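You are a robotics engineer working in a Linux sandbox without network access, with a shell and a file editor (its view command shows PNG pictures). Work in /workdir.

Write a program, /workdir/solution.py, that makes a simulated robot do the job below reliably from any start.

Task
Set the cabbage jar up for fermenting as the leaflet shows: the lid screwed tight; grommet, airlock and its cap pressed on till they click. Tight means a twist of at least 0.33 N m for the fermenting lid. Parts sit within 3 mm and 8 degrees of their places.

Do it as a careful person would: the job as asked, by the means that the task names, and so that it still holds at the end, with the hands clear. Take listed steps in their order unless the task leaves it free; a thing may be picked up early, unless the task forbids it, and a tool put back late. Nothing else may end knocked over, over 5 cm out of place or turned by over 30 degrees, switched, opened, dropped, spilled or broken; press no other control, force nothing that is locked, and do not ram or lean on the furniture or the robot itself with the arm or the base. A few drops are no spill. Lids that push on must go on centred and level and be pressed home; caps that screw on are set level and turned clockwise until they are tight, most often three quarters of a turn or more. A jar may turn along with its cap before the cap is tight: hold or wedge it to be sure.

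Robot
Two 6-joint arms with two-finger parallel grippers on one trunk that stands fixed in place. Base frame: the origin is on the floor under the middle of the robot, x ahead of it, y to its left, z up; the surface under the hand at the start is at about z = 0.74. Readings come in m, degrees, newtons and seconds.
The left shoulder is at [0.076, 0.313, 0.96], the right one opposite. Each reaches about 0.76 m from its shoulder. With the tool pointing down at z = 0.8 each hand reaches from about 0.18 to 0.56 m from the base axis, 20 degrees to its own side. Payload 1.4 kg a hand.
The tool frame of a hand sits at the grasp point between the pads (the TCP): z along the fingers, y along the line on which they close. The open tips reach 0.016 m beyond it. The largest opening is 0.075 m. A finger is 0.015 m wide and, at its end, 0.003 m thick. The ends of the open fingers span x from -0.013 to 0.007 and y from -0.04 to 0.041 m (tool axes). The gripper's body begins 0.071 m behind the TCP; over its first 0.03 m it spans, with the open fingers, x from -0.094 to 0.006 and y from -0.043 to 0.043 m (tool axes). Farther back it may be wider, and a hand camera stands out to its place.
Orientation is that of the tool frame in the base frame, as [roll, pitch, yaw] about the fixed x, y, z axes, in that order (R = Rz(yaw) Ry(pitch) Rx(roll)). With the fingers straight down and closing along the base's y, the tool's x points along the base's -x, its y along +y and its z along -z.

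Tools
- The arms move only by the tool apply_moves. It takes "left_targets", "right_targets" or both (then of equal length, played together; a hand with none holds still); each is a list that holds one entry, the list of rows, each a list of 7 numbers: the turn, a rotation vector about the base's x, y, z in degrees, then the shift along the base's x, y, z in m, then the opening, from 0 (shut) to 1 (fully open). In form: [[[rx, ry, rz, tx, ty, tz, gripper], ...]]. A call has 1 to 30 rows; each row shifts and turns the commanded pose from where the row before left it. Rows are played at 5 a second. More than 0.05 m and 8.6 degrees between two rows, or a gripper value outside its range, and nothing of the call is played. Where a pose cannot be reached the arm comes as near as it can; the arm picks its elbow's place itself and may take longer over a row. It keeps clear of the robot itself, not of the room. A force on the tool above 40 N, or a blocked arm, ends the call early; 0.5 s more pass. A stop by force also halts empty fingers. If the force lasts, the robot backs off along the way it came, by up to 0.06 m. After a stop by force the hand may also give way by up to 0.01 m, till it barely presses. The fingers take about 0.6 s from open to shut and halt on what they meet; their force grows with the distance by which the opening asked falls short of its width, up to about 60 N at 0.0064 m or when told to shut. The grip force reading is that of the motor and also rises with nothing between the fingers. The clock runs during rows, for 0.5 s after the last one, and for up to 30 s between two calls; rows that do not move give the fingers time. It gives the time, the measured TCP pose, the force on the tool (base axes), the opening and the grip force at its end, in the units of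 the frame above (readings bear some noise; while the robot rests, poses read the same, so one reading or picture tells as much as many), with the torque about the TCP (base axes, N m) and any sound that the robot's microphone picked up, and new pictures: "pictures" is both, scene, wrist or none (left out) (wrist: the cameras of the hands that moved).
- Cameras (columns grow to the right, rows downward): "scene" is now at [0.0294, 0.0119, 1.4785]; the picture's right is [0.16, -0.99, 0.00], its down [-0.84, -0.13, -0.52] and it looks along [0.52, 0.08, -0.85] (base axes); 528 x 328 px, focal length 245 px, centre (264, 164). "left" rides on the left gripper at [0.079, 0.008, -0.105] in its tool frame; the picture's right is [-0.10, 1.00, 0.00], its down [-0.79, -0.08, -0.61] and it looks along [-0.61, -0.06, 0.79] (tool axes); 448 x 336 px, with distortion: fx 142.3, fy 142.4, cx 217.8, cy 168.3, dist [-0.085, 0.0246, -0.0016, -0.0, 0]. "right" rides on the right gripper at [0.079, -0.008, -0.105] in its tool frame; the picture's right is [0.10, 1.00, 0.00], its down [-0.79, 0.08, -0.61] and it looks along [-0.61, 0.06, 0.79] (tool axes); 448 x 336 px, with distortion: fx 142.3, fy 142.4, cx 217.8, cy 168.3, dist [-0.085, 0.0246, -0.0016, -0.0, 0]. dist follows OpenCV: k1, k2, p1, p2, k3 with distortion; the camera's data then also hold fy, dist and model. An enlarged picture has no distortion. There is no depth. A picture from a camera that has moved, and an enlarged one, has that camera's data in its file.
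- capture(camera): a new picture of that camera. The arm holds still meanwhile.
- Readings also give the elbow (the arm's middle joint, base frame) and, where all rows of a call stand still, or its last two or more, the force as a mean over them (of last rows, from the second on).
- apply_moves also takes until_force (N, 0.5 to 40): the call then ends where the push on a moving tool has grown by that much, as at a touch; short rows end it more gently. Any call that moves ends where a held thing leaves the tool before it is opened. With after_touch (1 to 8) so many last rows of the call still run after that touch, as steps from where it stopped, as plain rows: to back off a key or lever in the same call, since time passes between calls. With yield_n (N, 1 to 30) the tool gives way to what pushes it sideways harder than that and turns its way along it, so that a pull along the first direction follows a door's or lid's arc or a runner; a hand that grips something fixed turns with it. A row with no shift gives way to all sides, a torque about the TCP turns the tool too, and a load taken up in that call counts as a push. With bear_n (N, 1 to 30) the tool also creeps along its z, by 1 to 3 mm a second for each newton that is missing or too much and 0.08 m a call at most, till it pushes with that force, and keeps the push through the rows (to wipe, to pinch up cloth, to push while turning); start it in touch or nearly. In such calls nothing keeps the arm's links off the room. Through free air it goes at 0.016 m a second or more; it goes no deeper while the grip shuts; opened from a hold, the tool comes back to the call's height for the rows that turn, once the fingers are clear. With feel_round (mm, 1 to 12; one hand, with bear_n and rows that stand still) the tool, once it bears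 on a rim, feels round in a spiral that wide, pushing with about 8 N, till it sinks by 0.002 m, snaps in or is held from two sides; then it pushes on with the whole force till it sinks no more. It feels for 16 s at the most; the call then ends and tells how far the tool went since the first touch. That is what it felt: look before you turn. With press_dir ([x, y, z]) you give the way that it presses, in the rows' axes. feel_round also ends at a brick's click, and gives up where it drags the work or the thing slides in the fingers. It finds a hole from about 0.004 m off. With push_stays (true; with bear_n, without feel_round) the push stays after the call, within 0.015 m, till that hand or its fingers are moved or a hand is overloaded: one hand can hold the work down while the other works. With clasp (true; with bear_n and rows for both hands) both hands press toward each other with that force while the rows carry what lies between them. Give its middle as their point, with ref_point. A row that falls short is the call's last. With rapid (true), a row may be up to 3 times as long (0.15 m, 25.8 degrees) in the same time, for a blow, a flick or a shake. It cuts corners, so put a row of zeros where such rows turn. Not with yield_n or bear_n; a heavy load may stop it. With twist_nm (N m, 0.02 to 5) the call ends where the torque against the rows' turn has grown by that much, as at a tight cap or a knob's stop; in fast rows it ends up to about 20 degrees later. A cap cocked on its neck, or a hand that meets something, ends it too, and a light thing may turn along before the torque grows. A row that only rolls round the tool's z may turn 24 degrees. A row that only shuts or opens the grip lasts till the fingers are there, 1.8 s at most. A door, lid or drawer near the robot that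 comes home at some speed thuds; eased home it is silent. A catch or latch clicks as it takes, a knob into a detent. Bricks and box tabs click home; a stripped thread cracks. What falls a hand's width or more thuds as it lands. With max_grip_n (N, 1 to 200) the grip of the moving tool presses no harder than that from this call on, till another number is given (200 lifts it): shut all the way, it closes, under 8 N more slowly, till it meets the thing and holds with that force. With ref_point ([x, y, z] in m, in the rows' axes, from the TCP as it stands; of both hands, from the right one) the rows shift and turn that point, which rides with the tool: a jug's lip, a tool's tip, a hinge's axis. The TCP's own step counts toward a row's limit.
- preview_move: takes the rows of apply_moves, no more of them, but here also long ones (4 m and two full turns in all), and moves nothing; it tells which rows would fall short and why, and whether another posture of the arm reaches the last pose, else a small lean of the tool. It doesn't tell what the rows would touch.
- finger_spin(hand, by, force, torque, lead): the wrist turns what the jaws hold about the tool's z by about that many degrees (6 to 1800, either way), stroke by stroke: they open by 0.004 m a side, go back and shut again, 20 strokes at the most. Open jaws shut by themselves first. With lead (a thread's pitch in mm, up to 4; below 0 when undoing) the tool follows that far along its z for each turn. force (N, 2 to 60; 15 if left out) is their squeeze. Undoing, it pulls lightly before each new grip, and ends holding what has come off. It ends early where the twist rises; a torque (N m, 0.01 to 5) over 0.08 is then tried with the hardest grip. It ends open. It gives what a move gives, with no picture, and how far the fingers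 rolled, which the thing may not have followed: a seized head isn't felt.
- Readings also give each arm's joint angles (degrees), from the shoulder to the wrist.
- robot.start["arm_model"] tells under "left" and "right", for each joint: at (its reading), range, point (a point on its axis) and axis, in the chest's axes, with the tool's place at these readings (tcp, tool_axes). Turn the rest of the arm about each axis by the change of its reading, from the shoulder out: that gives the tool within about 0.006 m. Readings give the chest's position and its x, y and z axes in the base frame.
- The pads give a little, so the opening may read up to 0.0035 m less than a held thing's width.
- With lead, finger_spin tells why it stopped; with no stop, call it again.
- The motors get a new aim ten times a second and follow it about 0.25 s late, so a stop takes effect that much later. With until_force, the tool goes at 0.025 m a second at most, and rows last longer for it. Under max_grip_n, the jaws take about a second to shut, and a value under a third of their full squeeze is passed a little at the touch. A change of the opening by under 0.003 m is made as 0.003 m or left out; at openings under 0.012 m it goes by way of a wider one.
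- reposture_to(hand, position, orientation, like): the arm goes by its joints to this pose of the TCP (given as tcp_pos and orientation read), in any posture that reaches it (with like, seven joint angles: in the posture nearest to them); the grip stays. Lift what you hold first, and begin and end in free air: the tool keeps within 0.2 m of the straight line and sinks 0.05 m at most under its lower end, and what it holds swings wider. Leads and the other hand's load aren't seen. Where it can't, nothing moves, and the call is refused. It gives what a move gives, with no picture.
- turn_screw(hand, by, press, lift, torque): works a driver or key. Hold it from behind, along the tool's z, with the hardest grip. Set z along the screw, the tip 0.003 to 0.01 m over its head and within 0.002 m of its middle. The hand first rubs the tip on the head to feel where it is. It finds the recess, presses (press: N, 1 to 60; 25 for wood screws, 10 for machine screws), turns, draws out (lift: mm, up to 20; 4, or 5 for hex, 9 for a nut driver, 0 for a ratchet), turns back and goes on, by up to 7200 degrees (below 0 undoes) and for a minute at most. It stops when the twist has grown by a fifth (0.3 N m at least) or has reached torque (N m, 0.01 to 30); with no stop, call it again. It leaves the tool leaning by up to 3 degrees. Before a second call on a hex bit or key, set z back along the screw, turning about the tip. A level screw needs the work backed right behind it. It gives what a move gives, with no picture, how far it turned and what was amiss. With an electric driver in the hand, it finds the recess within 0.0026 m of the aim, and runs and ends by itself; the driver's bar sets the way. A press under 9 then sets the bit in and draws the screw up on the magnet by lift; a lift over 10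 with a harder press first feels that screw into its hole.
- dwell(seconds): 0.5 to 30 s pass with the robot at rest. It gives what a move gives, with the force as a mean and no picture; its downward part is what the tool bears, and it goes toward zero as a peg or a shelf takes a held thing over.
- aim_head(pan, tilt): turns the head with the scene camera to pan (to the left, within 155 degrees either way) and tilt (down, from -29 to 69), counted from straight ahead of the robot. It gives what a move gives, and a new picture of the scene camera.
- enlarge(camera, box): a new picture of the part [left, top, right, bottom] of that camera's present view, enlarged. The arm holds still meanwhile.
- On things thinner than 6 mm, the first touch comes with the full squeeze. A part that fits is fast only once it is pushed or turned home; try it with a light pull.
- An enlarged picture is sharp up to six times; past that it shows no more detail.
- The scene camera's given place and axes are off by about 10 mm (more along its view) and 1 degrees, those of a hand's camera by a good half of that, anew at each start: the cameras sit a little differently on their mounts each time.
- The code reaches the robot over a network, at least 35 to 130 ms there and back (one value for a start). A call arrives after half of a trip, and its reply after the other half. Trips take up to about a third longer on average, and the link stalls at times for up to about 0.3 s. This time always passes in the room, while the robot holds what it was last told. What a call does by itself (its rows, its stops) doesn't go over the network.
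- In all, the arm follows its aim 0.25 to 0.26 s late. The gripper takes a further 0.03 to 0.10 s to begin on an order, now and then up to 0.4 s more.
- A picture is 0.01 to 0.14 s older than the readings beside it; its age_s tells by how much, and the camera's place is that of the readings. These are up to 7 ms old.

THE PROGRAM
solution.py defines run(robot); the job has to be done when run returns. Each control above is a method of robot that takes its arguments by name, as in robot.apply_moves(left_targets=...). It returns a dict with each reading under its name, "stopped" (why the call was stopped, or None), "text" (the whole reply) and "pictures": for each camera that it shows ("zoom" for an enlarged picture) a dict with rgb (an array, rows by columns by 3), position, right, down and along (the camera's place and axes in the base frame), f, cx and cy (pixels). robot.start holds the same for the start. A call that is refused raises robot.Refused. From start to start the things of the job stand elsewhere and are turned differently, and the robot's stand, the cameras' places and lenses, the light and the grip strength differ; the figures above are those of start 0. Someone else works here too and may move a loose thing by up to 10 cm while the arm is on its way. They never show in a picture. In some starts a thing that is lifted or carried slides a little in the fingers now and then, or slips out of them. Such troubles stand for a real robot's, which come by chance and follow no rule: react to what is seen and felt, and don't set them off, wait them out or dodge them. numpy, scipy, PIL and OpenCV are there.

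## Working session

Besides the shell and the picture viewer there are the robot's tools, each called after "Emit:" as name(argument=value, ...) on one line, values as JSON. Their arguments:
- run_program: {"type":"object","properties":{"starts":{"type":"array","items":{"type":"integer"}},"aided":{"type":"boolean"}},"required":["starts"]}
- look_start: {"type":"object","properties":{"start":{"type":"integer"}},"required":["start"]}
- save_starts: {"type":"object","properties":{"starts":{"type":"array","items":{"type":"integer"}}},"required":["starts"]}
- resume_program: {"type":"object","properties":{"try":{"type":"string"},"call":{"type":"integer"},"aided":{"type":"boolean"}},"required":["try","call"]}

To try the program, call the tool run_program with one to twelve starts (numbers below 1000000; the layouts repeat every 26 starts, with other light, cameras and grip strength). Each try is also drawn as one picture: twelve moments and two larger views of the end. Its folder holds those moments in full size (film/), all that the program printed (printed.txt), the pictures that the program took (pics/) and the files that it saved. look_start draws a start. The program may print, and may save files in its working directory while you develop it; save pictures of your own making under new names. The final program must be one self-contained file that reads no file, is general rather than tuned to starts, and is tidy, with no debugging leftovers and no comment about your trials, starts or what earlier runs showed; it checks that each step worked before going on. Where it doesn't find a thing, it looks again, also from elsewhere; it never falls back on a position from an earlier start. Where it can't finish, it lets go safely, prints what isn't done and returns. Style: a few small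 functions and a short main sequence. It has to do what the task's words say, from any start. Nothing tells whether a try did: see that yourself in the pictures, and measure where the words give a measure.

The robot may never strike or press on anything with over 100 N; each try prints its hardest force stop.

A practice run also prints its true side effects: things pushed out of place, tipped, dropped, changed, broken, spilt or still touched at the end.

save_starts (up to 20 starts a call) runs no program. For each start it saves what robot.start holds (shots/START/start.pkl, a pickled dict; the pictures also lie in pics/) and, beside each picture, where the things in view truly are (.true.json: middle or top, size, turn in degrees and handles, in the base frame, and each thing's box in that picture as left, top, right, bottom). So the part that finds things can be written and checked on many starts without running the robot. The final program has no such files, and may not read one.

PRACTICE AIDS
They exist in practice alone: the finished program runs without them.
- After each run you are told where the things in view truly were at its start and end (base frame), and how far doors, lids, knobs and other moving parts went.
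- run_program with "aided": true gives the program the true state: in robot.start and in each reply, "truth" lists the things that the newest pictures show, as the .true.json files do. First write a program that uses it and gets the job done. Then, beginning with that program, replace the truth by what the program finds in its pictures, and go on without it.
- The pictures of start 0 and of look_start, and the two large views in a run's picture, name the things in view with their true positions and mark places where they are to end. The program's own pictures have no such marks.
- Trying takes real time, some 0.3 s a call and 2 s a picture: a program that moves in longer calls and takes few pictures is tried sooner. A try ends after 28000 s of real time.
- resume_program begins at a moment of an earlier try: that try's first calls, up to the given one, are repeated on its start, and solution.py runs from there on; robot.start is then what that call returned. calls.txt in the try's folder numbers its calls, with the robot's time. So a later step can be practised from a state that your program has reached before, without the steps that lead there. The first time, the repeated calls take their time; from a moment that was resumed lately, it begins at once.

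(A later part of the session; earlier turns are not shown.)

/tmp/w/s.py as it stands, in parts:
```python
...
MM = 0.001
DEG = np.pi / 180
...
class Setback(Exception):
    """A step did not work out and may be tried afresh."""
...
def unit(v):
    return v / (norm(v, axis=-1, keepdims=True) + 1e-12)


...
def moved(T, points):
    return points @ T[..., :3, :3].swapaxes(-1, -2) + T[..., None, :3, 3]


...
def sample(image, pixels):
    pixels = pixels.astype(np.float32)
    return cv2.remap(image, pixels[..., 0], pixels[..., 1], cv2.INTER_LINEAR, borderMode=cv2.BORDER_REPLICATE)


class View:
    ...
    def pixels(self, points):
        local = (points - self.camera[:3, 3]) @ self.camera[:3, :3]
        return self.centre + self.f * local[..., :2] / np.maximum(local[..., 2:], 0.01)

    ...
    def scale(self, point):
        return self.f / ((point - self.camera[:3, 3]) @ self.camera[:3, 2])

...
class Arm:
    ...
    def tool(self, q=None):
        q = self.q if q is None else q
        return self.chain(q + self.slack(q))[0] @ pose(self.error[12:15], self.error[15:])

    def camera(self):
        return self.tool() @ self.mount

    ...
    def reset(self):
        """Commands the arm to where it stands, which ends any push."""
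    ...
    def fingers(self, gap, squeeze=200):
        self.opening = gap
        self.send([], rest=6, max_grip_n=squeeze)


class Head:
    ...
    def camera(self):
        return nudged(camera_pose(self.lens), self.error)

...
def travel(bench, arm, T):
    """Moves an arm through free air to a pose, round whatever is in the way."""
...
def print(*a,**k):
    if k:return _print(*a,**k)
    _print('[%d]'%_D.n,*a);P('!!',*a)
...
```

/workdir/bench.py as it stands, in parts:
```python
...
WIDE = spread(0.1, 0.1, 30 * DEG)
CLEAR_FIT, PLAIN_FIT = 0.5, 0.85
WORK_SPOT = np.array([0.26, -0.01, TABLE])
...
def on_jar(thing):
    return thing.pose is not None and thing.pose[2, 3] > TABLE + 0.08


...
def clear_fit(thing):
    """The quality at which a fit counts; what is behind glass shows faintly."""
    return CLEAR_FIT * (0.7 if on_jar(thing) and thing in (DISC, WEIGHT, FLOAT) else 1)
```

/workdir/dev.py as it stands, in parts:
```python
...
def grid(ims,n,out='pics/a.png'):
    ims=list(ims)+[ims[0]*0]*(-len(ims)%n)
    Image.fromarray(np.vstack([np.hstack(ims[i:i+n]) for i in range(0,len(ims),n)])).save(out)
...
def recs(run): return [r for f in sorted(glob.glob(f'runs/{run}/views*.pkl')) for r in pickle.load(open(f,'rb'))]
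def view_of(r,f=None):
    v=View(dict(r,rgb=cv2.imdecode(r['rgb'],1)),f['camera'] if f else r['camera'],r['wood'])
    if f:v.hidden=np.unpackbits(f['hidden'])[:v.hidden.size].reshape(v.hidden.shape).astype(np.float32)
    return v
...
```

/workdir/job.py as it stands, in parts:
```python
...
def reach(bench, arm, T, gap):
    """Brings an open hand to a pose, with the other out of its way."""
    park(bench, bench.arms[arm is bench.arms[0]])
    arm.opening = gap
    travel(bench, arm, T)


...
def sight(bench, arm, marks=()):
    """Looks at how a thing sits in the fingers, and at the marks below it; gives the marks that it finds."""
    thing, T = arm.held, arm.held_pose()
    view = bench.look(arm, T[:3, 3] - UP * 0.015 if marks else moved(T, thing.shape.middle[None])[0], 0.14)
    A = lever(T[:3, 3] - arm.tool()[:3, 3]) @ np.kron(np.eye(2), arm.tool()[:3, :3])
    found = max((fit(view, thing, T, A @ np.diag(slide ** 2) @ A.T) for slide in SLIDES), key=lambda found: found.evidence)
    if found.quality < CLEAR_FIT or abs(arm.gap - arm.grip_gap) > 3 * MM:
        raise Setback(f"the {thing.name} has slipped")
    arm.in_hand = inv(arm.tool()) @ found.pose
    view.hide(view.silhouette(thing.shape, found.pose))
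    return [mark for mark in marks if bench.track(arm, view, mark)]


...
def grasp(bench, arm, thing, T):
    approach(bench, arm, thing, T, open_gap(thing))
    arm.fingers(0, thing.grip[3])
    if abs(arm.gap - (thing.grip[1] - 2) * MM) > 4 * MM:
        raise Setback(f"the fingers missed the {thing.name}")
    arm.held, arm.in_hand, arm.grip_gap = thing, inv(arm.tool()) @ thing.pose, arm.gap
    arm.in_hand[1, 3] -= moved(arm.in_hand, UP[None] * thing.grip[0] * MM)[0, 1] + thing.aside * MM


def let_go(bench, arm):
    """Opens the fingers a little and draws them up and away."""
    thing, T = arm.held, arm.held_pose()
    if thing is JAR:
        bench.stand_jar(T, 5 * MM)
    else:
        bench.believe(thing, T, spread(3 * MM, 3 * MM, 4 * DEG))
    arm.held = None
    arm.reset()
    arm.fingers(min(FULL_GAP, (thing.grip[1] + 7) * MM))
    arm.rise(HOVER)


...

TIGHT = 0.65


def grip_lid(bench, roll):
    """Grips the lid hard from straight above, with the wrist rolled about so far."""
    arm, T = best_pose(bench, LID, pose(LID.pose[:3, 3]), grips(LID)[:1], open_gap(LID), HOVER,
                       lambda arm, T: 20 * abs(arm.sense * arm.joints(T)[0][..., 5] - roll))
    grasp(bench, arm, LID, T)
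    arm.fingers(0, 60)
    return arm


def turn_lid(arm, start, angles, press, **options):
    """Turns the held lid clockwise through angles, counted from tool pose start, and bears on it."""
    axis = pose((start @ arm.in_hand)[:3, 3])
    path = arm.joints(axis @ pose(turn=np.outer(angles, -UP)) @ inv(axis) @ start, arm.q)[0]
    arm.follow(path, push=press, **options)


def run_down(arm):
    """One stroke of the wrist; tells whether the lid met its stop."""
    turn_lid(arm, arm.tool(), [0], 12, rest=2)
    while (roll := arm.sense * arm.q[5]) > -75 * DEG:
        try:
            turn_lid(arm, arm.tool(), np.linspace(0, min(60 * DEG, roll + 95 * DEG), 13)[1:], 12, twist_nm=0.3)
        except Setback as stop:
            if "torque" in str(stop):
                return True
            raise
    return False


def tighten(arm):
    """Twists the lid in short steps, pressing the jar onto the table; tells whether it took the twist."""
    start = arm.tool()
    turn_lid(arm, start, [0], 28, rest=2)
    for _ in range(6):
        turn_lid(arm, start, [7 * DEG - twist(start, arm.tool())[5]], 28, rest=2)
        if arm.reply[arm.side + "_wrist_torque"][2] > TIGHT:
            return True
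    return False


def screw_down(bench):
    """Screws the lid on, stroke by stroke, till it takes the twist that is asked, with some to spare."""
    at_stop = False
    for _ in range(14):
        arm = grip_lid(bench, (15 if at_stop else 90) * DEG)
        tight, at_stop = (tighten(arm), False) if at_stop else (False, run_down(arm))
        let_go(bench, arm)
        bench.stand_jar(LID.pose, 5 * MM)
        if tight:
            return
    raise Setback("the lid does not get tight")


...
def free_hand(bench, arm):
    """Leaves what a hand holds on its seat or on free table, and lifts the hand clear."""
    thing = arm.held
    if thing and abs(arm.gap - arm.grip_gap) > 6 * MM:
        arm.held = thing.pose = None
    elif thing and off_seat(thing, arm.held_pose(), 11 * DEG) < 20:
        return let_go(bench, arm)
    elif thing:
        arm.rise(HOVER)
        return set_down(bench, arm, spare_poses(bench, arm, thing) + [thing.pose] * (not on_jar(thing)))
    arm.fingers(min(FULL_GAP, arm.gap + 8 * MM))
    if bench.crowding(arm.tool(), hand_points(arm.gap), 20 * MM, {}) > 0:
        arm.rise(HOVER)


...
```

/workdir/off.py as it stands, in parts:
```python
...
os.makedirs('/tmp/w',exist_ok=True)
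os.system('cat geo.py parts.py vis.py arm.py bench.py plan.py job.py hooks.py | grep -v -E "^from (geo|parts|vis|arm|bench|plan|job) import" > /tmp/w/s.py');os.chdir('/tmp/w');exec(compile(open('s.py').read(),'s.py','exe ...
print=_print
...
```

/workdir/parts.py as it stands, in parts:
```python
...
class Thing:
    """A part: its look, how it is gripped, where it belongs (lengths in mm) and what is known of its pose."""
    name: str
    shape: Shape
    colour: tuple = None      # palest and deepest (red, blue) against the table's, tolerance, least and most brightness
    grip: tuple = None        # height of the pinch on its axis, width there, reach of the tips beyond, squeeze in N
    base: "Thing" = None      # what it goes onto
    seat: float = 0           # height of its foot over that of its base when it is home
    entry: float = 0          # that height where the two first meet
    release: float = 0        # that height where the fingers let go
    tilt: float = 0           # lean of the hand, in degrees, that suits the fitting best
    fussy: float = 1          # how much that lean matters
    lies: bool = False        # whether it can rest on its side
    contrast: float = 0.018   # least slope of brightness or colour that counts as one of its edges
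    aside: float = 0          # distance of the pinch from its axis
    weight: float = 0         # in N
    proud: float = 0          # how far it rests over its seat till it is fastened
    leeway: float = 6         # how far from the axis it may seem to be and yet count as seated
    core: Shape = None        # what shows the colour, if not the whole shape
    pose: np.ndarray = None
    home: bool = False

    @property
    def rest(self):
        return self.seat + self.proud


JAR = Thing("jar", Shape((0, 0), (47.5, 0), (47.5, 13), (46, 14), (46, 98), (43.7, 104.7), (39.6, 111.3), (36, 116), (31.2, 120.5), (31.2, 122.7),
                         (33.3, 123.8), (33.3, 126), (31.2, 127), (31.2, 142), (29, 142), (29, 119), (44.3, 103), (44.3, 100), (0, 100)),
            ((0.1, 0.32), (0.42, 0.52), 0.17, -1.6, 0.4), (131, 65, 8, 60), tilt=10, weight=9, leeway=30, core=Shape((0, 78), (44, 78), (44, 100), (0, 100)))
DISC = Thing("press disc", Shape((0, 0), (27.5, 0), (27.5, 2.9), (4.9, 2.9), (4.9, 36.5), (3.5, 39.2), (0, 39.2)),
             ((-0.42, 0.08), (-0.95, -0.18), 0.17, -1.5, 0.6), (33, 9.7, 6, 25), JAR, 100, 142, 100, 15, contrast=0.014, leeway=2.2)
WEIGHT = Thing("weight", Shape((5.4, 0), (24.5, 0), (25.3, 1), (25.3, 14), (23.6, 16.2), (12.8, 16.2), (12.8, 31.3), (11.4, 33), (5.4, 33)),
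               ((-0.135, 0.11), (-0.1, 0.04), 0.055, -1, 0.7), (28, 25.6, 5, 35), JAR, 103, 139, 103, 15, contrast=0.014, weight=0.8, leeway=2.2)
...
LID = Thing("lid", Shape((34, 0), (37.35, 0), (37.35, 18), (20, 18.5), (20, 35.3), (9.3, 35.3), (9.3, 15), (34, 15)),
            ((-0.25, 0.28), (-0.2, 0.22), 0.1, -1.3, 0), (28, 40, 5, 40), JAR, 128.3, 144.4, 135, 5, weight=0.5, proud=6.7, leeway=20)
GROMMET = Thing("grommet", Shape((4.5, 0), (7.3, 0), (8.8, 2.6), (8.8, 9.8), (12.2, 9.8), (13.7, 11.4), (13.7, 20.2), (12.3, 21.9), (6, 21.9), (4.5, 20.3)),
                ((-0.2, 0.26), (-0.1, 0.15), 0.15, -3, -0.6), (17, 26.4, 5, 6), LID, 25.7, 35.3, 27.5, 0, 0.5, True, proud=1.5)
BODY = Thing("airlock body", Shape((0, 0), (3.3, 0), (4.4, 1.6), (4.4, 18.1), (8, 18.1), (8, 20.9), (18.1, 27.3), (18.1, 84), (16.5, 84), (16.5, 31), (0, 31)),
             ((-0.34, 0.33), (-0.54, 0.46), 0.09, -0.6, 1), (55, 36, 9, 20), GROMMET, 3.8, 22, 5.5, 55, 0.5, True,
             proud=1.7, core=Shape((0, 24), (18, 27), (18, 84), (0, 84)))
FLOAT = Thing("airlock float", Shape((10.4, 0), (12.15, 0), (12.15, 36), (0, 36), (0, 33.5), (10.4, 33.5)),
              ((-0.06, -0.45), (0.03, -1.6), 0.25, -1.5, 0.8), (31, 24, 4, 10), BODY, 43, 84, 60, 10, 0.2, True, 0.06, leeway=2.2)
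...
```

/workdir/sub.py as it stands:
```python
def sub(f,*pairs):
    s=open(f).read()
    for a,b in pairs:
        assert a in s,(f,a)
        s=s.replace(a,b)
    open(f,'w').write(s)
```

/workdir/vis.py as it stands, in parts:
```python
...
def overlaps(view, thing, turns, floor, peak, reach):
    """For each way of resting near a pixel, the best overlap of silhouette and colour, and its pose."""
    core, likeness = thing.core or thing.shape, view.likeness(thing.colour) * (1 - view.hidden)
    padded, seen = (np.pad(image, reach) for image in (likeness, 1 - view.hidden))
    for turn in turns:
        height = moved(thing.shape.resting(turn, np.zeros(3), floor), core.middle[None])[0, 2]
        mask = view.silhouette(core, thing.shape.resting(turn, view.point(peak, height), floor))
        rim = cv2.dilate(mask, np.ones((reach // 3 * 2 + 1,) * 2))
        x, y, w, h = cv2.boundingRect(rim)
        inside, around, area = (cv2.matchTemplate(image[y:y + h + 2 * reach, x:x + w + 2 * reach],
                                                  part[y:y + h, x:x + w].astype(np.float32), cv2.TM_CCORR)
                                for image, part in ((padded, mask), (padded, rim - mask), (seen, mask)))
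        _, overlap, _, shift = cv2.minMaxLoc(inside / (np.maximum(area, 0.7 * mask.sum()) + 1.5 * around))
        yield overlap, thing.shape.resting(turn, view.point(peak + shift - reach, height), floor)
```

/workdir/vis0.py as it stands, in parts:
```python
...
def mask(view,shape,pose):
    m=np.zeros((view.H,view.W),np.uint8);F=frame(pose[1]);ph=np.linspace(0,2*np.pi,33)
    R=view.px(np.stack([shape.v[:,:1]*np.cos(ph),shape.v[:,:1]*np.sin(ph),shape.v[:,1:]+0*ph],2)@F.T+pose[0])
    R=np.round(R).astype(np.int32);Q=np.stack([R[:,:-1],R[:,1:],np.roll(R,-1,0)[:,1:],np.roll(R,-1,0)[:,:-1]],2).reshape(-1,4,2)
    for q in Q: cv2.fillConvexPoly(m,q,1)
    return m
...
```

```bash
cd /workdir && cat > e1.py <<'EOF'
from sub import sub
sub('job.py',
('''    arm.opening = gap
    travel(bench, arm, T)
''','''    arm.reset()
    arm.opening = gap
    travel(bench, arm, T)
'''),
('''    if found.quality < CLEAR_FIT or abs(arm.gap - arm.grip_gap) > 3 * MM:
        raise Setback(f"the {thing.name} has slipped")
''','''    if found.quality < FAINT_FIT or arm.gap < arm.grip_gap - 4 * MM:
        raise Setback(f"the {thing.name} has slipped")
'''),
('''    arm.fingers(0, thing.grip[3])
''','''    arm.fingers(thing.shut * MM, thing.grip[3])
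'''),
('''    if thing and abs(arm.gap - arm.grip_gap) > 6 * MM:''','''    if thing and arm.gap < arm.grip_gap - 4 * MM:'''),
('''    grasp(bench, arm, LID, T)
    arm.fingers(0, 60)
    return arm
''','''    grasp(bench, arm, LID, T)
    return arm
'''),
('"""Grips the lid hard from straight above','"""Grips the lid from straight above'),
('''    turn_lid(arm, arm.tool(), [0], 12, rest=2)
    while (roll := arm.sense * arm.q[5]) > -75 * DEG:
        try:
            turn_lid(arm, arm.tool(), np.linspace(0, min(60 * DEG, roll + 95 * DEG), 13)[1:], 12, twist_nm=0.3)
        except Setback as stop:
            if "torque" in str(stop):
                return True
            raise
    return False
''','''    start = arm.tool()
    turn_lid(arm, start, [0], 12, rest=2)
    try:
        turn_lid(arm, start, np.linspace(0, STROKE, 21)[1:], 12, twist_nm=0.3)
    except Setback as stop:
        if "torque" in str(stop):
            return True
        raise
    return False
'''),
('''    start = arm.tool()
    turn_lid(arm, start, [0], 28, rest=2)
''','''    arm.fingers(0, 60)
    start = arm.tool()
    turn_lid(arm, start, [0], 28, rest=2)
'''),
('TIGHT = 0.65\n','TIGHT = 0.65\nSTROKE = 100 * DEG\n'),
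('''        arm = grip_lid(bench, (15 if at_stop else 90) * DEG)''','''        arm = grip_lid(bench, 15 * DEG if at_stop else STROKE / 2)'''),
('''    for _ in range(14):
        arm = grip_lid''','''    for _ in range(16):
        arm = grip_lid'''),
)
sub('parts.py',
('(17, 26.4, 5, 6), LID, 25.7, 35.3, 27.5, 0, 0.5, True, proud=1.5)','(17, 26.4, 5, 60), LID, 25.7, 35.3, 27.5, 0, 0.5, True, proud=1.5, shut=22.5)'),
('(28, 40, 5, 40), JAR','(28, 40, 5, 28), JAR'),
('(-0.54, 0.46), 0.09','(-0.7, 0.66), 0.09'),
('''    weight: float = 0         # in N
''','''    shut: float = 0           # opening to which the fingers close on it, if it is soft
    weight: float = 0         # in N
'''))
sub('bench.py',('CLEAR_FIT, PLAIN_FIT = 0.5, 0.85','FAINT_FIT, CLEAR_FIT, PLAIN_FIT = 0.33, 0.5, 0.85'),
('return CLEAR_FIT * (0.7 if on_jar(thing) and thing in (DISC, WEIGHT, FLOAT) else 1)','return FAINT_FIT if on_jar(thing) and thing in (DISC, WEIGHT, FLOAT) else CLEAR_FIT'))
sub('vis.py',('''        rim = cv2.dilate(mask, np.ones((reach''','''        if not mask.any():
            continue
        rim = cv2.dilate(mask, np.ones((reach'''))
EOF
python e1.py; cat t21.py off.py show.py; cat t22.py; ls runs | tail -20; ls runs/033_start6
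```

```text
from off import *
for run in ('032_start2','032_start3'):
    b=load(run,'body');th=BODY
    print(run,'leaflet',b.leaflet*1000,'boards',b.boards[0]*1000,'mid',middle_of(th)*1000,'axis',th.pose[:3,2]*10)
    for arm in b.arms:
        T=th.pose@SPINS[:,None]@grips(th);q,m=arm.joints(T);m2=arm.joints(raised(T,HOVER),q)[1];ok=(m>0)&(T[...,2,2]<0.3)
        print(arm.side,'reach',ok.sum(),'hover',(ok&(m2>0)).sum())
        c,_=rate(b,arm,th,th.pose,grips(th),open_gap(th),HOVER)
        for i in np.argsort(c.ravel())[:3]:
            i=np.unravel_index(i,c.shape);pts=moved(T[i],hand_points(open_gap(th)))
            print('  cost %.1f'%c[i],'tilt',TILTS[i[1]]/DEG,'q',q[i]/DEG,'z',T[i][:3,2]*10,'dist',np.array([d.min() for d in b.distances(pts,{})])[[0,1,2,3,4,11,12,13]]*1000)
import sys,os,pickle
os.makedirs('/tmp/w',exist_ok=True)
os.system('cat geo.py parts.py vis.py arm.py bench.py plan.py job.py hooks.py | grep -v -E "^from (geo|parts|vis|arm|bench|plan|job) import" > /tmp/w/s.py');os.chdir('/tmp/w');exec(compile(open('s.py').read(),'s.py','exec'));os.chdir('/workdir')
print=_print
class Rob:start={};Refused=KeyError
def load(run,tag):return restore(Rob(),pickle.load(open(f'runs/{run}/state_{tag}.pkl','rb')))
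import sys
from dev import *
ims=[]
for a in sys.argv[3:]:
    run,ns=a.split(':');R=recs(run)
    for n in ns.split(','):
        lo,hi=(n.split('-')*2)[:2] if '-' in n else (n,n)
        ims+=[shot(r,float(sys.argv[2])) for r in R if int(lo)<=r['n']<=int(hi)]
grid(ims,int(sys.argv[1]));print(len(ims))
from dev import *
ims=[]
for s in (6,12,14):
    R=[r for r in recs(f'033_start{s}') if r['side']!='scene' and r['n']>20]
    for r in R[:3]:
        im=cv2.imdecode(r['rgb'],1);ims.append(cv2.resize(im[28:308,84:364],(210,210),interpolation=cv2.INTER_AREA))
    for r in (R[3:]+R[-1:])[:3] if s==12 else R[4:7]:ims.append(cv2.resize(shot(r,1)[:,56:392],(210,210),interpolation=cv2.INTER_AREA))
grid(ims,6)
024_start0
025_start0
026_start0
027_start0
028_start0
029_start1
029_start2
029_start3
029_start4
030_start2
031_start2
032_start2
032_start3
032_start4
032_start5
032_start6
032_start7
033_start12
033_start14
033_start6
calls.txt
film
film.png
lags.txt
log.txt
pics
printed.txt
solution.py
views_000.pkl
```

```bash
cd /workdir && cat dev.py exp/ends.py; cat runs/033_start6/log.txt | cut -c1-150 | head -40; python t21.py
```

```text
from vis import *
import dataclasses,json,pickle,glob
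from PIL import Image
np.set_printoptions(precision=2,suppress=True,linewidth=200)
NAMES=dict(zip(['cabbage jar','press disc','stoneware weight','sealing ring','fermenting lid','rubber grommet','airlock body','airlock float','airlock cap'],THINGS))
def load(f):
    c=json.load(open(f[:-4]+'.json'));c['rgb']=np.array(Image.open(f).convert('RGB'));return c
def draw(view,items,k=2):
    im=cv2.resize(view.rgb,None,fx=k,fy=k,interpolation=cv2.INTER_CUBIC)
    for shape,T in items:
        try:e=Edges(view,dataclasses.replace(WEIGHT,shape=shape),T,2)
        except OutOfSight:continue
        for u,w in zip(e.pixels,e.weight): cv2.circle(im,tuple(np.round(((u+.5)*k-.5)*16).astype(int)),6*k,(0,255,255) if w==1 else (255,0,255),-1,cv2.LINE_AA,4)
    return im
def crop(v,sh,T,size=200,k=3,text=''):
    im=draw(v,[(sh,T)],k);mid=moved(T,sh.middle[None])[0];u=np.clip((v.pixels(mid)*k).astype(int),0,v.size*k)
    h=min(599,int(np.hypot(sh.radius,sh.height/2)*v.scale(mid)*1.2*k))
    im=cv2.resize(np.pad(im,((600,600),(600,600),(0,0)))[u[1]+600-h:u[1]+600+h,u[0]+600-h:u[0]+600+h],(size,size),interpolation=cv2.INTER_AREA)
    cv2.putText(im,text,(2,12),0,0.4,(255,255,0),1,cv2.LINE_AA);return im
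def grid(ims,n,out='pics/a.png'):
    ims=list(ims)+[ims[0]*0]*(-len(ims)%n)
    Image.fromarray(np.vstack([np.hstack(ims[i:i+n]) for i in range(0,len(ims),n)])).save(out)
BY={t.name:t for t in THINGS};TN={t.name:n for n,t in NAMES.items()}
def recs(run): return [r for f in sorted(glob.glob(f'runs/{run}/views*.pkl')) for r in pickle.load(open(f,'rb'))]
def view_of(r,f=None):
    v=View(dict(r,rgb=cv2.imdecode(r['rgb'],1)),f['camera'] if f else r['camera'],r['wood'])
    if f:v.hidden=np.unpackbits(f['hidden'])[:v.hidden.size].reshape(v.hidden.shape).astype(np.float32)
    return v
def shot(r,k=1.5,like=None):
    v=view_of(r);im=cv2.resize(v.rgb if like is None else (v.likeness(like.colour)[...,None]*[255,255,255]).astype(np.uint8),None,fx=k,fy=k,interpolation=cv2.INTER_CUBIC);txt='%d %s '%(r['n'],r['side'])
    for f in r['fits']:
        if f['pose'] is None:continue
        v=view_of(r,f);txt+='%s %.2f '%(f['name'][-4:],f['q'])
        try:e=Edges(v,BY[f['name']],f['pose'],2)
        except OutOfSight:continue
        for u,w in zip(e.pixels,e.weight): cv2.circle(im,tuple(np.round(((u+.5)*k-.5)*16).astype(int)),11,(0,255,255) if w==1 else (255,0,255),-1,cv2.LINE_AA,4)
    im=cv2.resize(im,(int(448*k),int(336*k)),interpolation=cv2.INTER_AREA)
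    for c,t in(((0,0,0),3),((255,255,0),1)):cv2.putText(im,txt,(2,14),0,0.45,c,t,cv2.LINE_AA)
    return im
def exp(robot):
    b=Bench(robot)
    for arm in b.arms:park(b,arm);calibrate(b,arm)
    locate(b,FLOAT);m,z=middle_of(FLOAT),FLOAT.pose[:3,2].copy();print('axis',z*10,_D.truth['airlock float'])
    for k in (1.5,-1.5):
        arm=look_down(b,m,unit(UP+k*z));v=b.look(arm,m,0.08);b.track(arm,v,FLOAT);print('cos',round(unit(v.camera[:3,3]-m)@z,2))
    locate(b,GROMMET);arm,T,_=route(b,GROMMET);approach(b,arm,GROMMET,T,0.04)
    for g in (25,24,22.5):
        arm.fingers(g*MM);out=[]
        for i in range(3):
            out.append('%.1f/%.0f'%(arm.gap*1000,arm.reply[arm.side+'_finger_force']));arm.send([],rest=15)
        v=b.look(arm,middle_of(GROMMET),0.06);print(g,*out);arm.fingers(0.036)
    arm.rise(HOVER)
run=guarded(exp)
[20 21s]   see scene jar q 0.84 step 0.0 err [-5.6  0.3  0.0] tilt 0.0/0
[20 21s]   see scene press disc q 0.94 step 0.0 err [-9.6 -2.1  0.3] tilt 1.0/0
[20 21s]   see scene weight q 0.88 step 0.0 err [-13.1  -2.9   1.2] tilt 0.9/0
[20 21s]   see scene sealing ring q 0.94 step 0.0 err [-13.8  -3.9  -1.6] tilt 0.2/0
[20 21s]   see scene lid q 0.87 step 0.0 err [-13.2   0.8  -1.0] tilt 12.2/13
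[20 21s]   see scene grommet q 0.91 step 0.0 err [-6.7  0.3  0.4] tilt 2.6/1
[20 21s]   see scene airlock body q 0.84 step 0.0 err [-6.9 -2.4  1.0] tilt 89.3/90
[20 21s]   see scene airlock float q 0.87 step 0.0 err [-5.5 -3.1  1.9] tilt 95.6/89
[20 21s]   see scene airlock cap q 0.89 step 0.0 err [-4.1 -1.1 -0.5] tilt 20.3/21
[22 47s]   see right airlock float q 0.76 step 45.1 err [1.7 3.7 0.1] tilt 90.5/89
[22 47s] !! axis [-3.6 -9.3 -0.1] {'name': 'airlock float', 'centre': [0.401, -0.165, 0.752], 'size': [0.024, 0.024, 0.036], 'yaw': -21.0, 'tilt': 89,
[24 56s]   see right airlock float q 0.83 step 12.4 err [-9.6 -0.8  0.6] tilt 88.6/89
[24 56s] !! cos 0.82
[28 72s]   see left airlock float q 0.72 step 4.2 err [-8.0 -4.4  0.7] tilt 88.3/89
[28 72s] !! cos -0.86
[39 96s]   see right grommet q 0.77 step 2.2 err [-5.6 -1.0  0.9] tilt 2.6/1
[39 96s] route grommet left tilt 32 q [38.5 63.7 55.3 29.5 93.6  6.2] spare None 0.6s
[43 111s]   see left grommet q 0.91 step 9.6 err [-11.5   6.7   0.7] tilt 2.3/1
[45 114s]   see left grommet q 0.90 step 4.6 err [-11.4  11.0   0.7] tilt 2.7/1
[50 120s]    >> apply_moves stopped in row 2 (left hand): the held thing left the tool; the commanded pose is now the measured one
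[55 132s] !! 25 24.1/5 24.1/5 24.1/5
[57 136s]    >> apply_moves stopped in row 3 (left hand): the held thing left the tool; the commanded pose is now the measured one
[62 147s] !! 24 23.8/5 23.8/5 23.8/6
[64 151s]    >> apply_moves stopped in row 2 (left hand): the held thing left the tool; the commanded pose is now the measured one
[69 163s] !! 22.5 23.1/7 23.1/8 23.1/7
[71 167s] !! real 176 s, 25 views, settle 3.0
032_start2 leaflet [622.0  42.0] boards [ 492.0 -124.0] mid [ 632.7 -188.0  757.7] axis [ 9.4 -3.4 -0.1]
left reach 0 hover 0
  cost 1000.0 tilt 0.0 q [ 36.8  92.9  10.1 101.7  81.0   8.1] z [-9.4  3.4  0.1] dist [-77.6  -9.7 212.6 148.6  83.1   7.0 128.8 262.6]
  cost 1000.0 tilt 8.0 q [ 36.8  92.4  10.1 100.2  81.3   9.1] z [-9.3  3.4 -1.3] dist [-67.3  -9.6 212.8 148.3  82.6   7.0 128.7 263.3]
  cost 1000.0 tilt 16.0 q [37.0 92.0 10.1 98.6 81.7 10.0] z [-9.1  3.3 -2.7] dist [-55.8 -10.4 212.1 147.7  82.1   7.0 128.4 262.8]
right reach 10 hover 10
  cost 60.8 tilt 105.0 q [-5.5 72.1 66.4 -3.4 41.1 47.5] z [ 5.3  7.0 -4.8] dist [-11.2  -2.4 133.1 117.5  58.9   7.0 137.9 178.2]
  cost 72.4 tilt 105.0 q [-2.5 70.3 58.2 17.0 53.9 38.4] z [ 4.7  5.6 -6.8] dist [ -9.0  -6.3 129.5 108.3  55.5   7.0 134.6 176.0]
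  cost 74.7 tilt 105.0 q [ 1.1 73.5 43.6 35.8 67.8 33.8] z [ 4.0  3.7 -8.4] dist [ -4.9  -8.5 126.1  99.2  60.6   7.0 132.4 170.1]
032_start3 leaflet [624.0  54.0] boards [ 494.0 -112.0] mid [610.8 -67.8 759.9] axis [-0.8 -9.9  0.7]
left reach 25 hover 24
  cost 35.8 tilt 105.0 q [ 39.4  73.1  53.1   6.3  94.1 -62.6] z [ 6.4 -3.6 -6.8] dist [ -7.6   7.5  74.5  17.7  20.3   7.0  76.5 117.7]
  cost 40.3 tilt -105.0 q [ 31.2  68.4  69.6  -6.4  89.4 111.8] z [ 6.4 -3.6 -6.8] dist [ -7.8   7.5  80.0  20.0  59.0   7.0  95.9 120.3]
  cost 43.0 tilt 105.0 q [ 41.4  72.0  68.4 -21.0 101.9 -67.9] z [ 8.0 -3.6 -4.8] dist [-8.0 14.3 49.4  6.5 13.7  7.0 61.2 89.0]
right reach 123 hover 121
  cost 25.7 tilt 75.0 q [ 14.7  66.3  54.1  40.6  82.0 113.7] z [ 2.4  1.7 -9.5] dist [ -3.2  -2.1 114.2  48.4  11.4   7.0  99.0 151.6]
  cost 27.4 tilt -45.0 q [ 14.5  64.0  59.8  26.8  54.0 -62.9] z [ 2.2  6.4 -7.4] dist [ -3.5  -2.6 114.8  51.0  26.3   7.0 115.7 152.1]
  cost 27.9 tilt -59.99999999999999 q [ 19.1  68.4  47.0  39.9  69.7 -61.0] z [ 2.4  4.2 -8.8] dist [ -3.7  -2.7 114.5  48.9  39.4   7.0 117.4 151.8]
```

```bash
cd /workdir && cat > t23.py <<'EOF'
from dev import *
ims=[]
for s in (6,12,14):
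    for r in recs(f'033_start{s}'):
        F=[f for f in r['fits'] if f['name']=='airlock float' and f['q']>0.5]
        if not F:continue
        f=max(F,key=lambda f:f['q']);v=view_of(r,f);T=f['pose']
        c=unit(v.camera[:3,3]-moved(T,FLOAT.shape.middle[None])[0])@T[:3,2]
        a=np.linspace(0,2*np.pi,32,endpoint=False);z=0.036*(c>0)
        ring=lambda rad,z:sample(v.colours[...,2],v.pixels(moved(T,np.c_[rad*MM*np.cos(a),rad*MM*np.sin(a),0*a+z]))[None])[0]
        prof=np.array([ring(k,z) for k in (2,5,8,9,11.3)])
        print(s,r['n'],r['side'],'q %.2f cos %.2f'%(f['q'],c),prof.mean(1),'rim-8: med %.2f'%np.median(prof[4]-prof[2]),'sd in %.3f'%prof[:3].std())
        mid=moved(T,FLOAT.shape.middle[None])[0];u=v.pixels(mid).astype(int);h=int(0.026*v.scale(mid))
        im=cv2.resize(np.pad(v.rgb,((200,200),(200,200),(0,0)))[u[1]+200-h:u[1]+200+h,u[0]+200-h:u[0]+200+h],(130,130),interpolation=cv2.INTER_CUBIC)
        cv2.putText(im,'%d %d'%(s,r['n']),(2,12),0,0.4,(255,0,0),1,cv2.LINE_AA);ims.append(im)
grid(ims,8)
EOF
python t23.py; grep -h axis runs/033_start*/log.txt | cut -c1-330
```

```text
6 16 scene q 0.87 cos -0.02 [-0.11 -0.12 -0.17 -0.19 -0.23] rim-8: med -0.06 sd in 0.102
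6 17 scene q 0.87 cos -0.03 [-0.   -0.03 -0.1  -0.11 -0.15] rim-8: med -0.05 sd in 0.113
6 19 scene q 0.84 cos -0.04 [-0.27 -0.35 -0.38 -0.37 -0.35] rim-8: med 0.03 sd in 0.138
6 20 scene q 0.85 cos -0.02 [-0.28 -0.28 -0.34 -0.35 -0.39] rim-8: med -0.02 sd in 0.114
6 22 right q 0.76 cos -0.26 [-0.71 -0.87 -0.9  -0.83 -0.52] rim-8: med 0.32 sd in 0.248
6 24 right q 0.83 cos 0.83 [-0.12 -0.11 -0.12 -0.11  0.03] rim-8: med 0.06 sd in 0.054
6 28 left q 0.72 cos -0.86 [-1.35 -1.34 -1.04 -0.94 -0.3 ] rim-8: med 0.70 sd in 0.342
6 33 scene q 0.83 cos -0.02 [-0.2  -0.29 -0.33 -0.32 -0.31] rim-8: med 0.03 sd in 0.128
6 34 scene q 0.88 cos -0.02 [-0.15 -0.13 -0.16 -0.16 -0.15] rim-8: med 0.02 sd in 0.128
6 36 scene q 0.87 cos -0.02 [-0.37 -0.36 -0.35 -0.34 -0.35] rim-8: med 0.01 sd in 0.096
6 37 scene q 0.83 cos -0.02 [-0.26 -0.27 -0.33 -0.34 -0.35] rim-8: med -0.02 sd in 0.138
12 16 scene q 0.86 cos -0.49 [-0.83 -0.85 -0.83 -0.77 -0.45] rim-8: med 0.29 sd in 0.034
12 17 scene q 0.84 cos -0.47 [-0.82 -0.83 -0.82 -0.78 -0.51] rim-8: med 0.24 sd in 0.041
12 19 scene q 0.82 cos -0.48 [-0.88 -0.9  -0.85 -0.79 -0.51] rim-8: med 0.28 sd in 0.041
12 20 scene q 0.85 cos -0.48 [-0.84 -0.85 -0.81 -0.75 -0.48] rim-8: med 0.29 sd in 0.042
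12 23 right q 0.80 cos -0.18 [-0.87 -0.82 -0.67 -0.57 -0.31] rim-8: med 0.34 sd in 0.194
12 25 right q 0.72 cos 0.85 [-0.81 -0.79 -0.75 -0.74 -0.67] rim-8: med 0.10 sd in 0.073
12 27 right q 0.66 cos -0.30 [-1.49 -1.28 -0.9  -0.74  0.21] rim-8: med 1.32 sd in 0.404
12 32 scene q 0.85 cos 0.45 [-0.89 -0.9  -0.89 -0.87 -0.59] rim-8: med 0.28 sd in 0.034
12 33 scene q 0.86 cos 0.45 [-0.84 -0.84 -0.82 -0.8  -0.56] rim-8: med 0.24 sd in 0.030
12 35 scene q 0.84 cos 0.45 [-0.91 -0.91 -0.89 -0.85 -0.58] rim-8: med 0.29 sd in 0.027
12 36 scene q 0.80 cos 0.45 [-0.92 -0.91 -0.88 -0.84 -0.57] rim-8: med 0.27 sd in 0.036
14 17 scene q 0.78 cos -0.25 [-0.66 -0.72 -0.68 -0.61 -0.4 ] rim-8: med 0.20 sd in 0.224
14 19 scene q 0.79 cos -0.03 [-0.32 -0.37 -0.4  -0.39 -0.38] rim-8: med -0.02 sd in 0.087
14 20 scene q 0.74 cos 0.80 [-0.08 -0.16 -0.32 -0.35 -0.36] rim-8: med 0.00 sd in 0.274
14 22 right q 0.89 cos 0.44 [-0.49 -0.5  -0.51 -0.51 -0.45] rim-8: med 0.05 sd in 0.037
14 24 right q 0.80 cos 0.81 [-0.32 -0.34 -0.34 -0.34 -0.23] rim-8: med 0.02 sd in 0.077
14 27 right q 0.81 cos -0.71 [-1.25 -1.18 -1.16 -1.16 -0.48] rim-8: med 0.72 sd in 0.280
14 32 scene q 0.79 cos -0.29 [-0.59 -0.64 -0.61 -0.56 -0.41] rim-8: med 0.14 sd in 0.188
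14 34 scene q 0.66 cos -0.26 [-0.77 -0.73 -0.62 -0.59 -0.51] rim-8: med 0.07 sd in 0.248
[23 48s] !! axis [-10.0  -0.4   0.5] {'name': 'airlock float', 'centre': [0.379, -0.145, 0.752], 'size': [0.024, 0.024, 0.036], 'yaw': 87.0, 'tilt': 89, 'foot_top_z': [0.736, 0.768]}
[22 44s] !! axis [  0.6 -10.0   0.1] {'name': 'airlock float', 'centre': [0.493, -0.223, 0.752], 'size': [0.024, 0.024, 0.036], 'yaw': -175.0, 'tilt': 89, 'foot_top_z': [0.736, 0.768]}
[22 47s] !! axis [-3.6 -9.3 -0.1] {'name': 'airlock float', 'centre': [0.401, -0.165, 0.752], 'size': [0.024, 0.024, 0.036], 'yaw': -21.0, 'tilt': 89, 'foot_top_z': [0.736, 0.768]}
```

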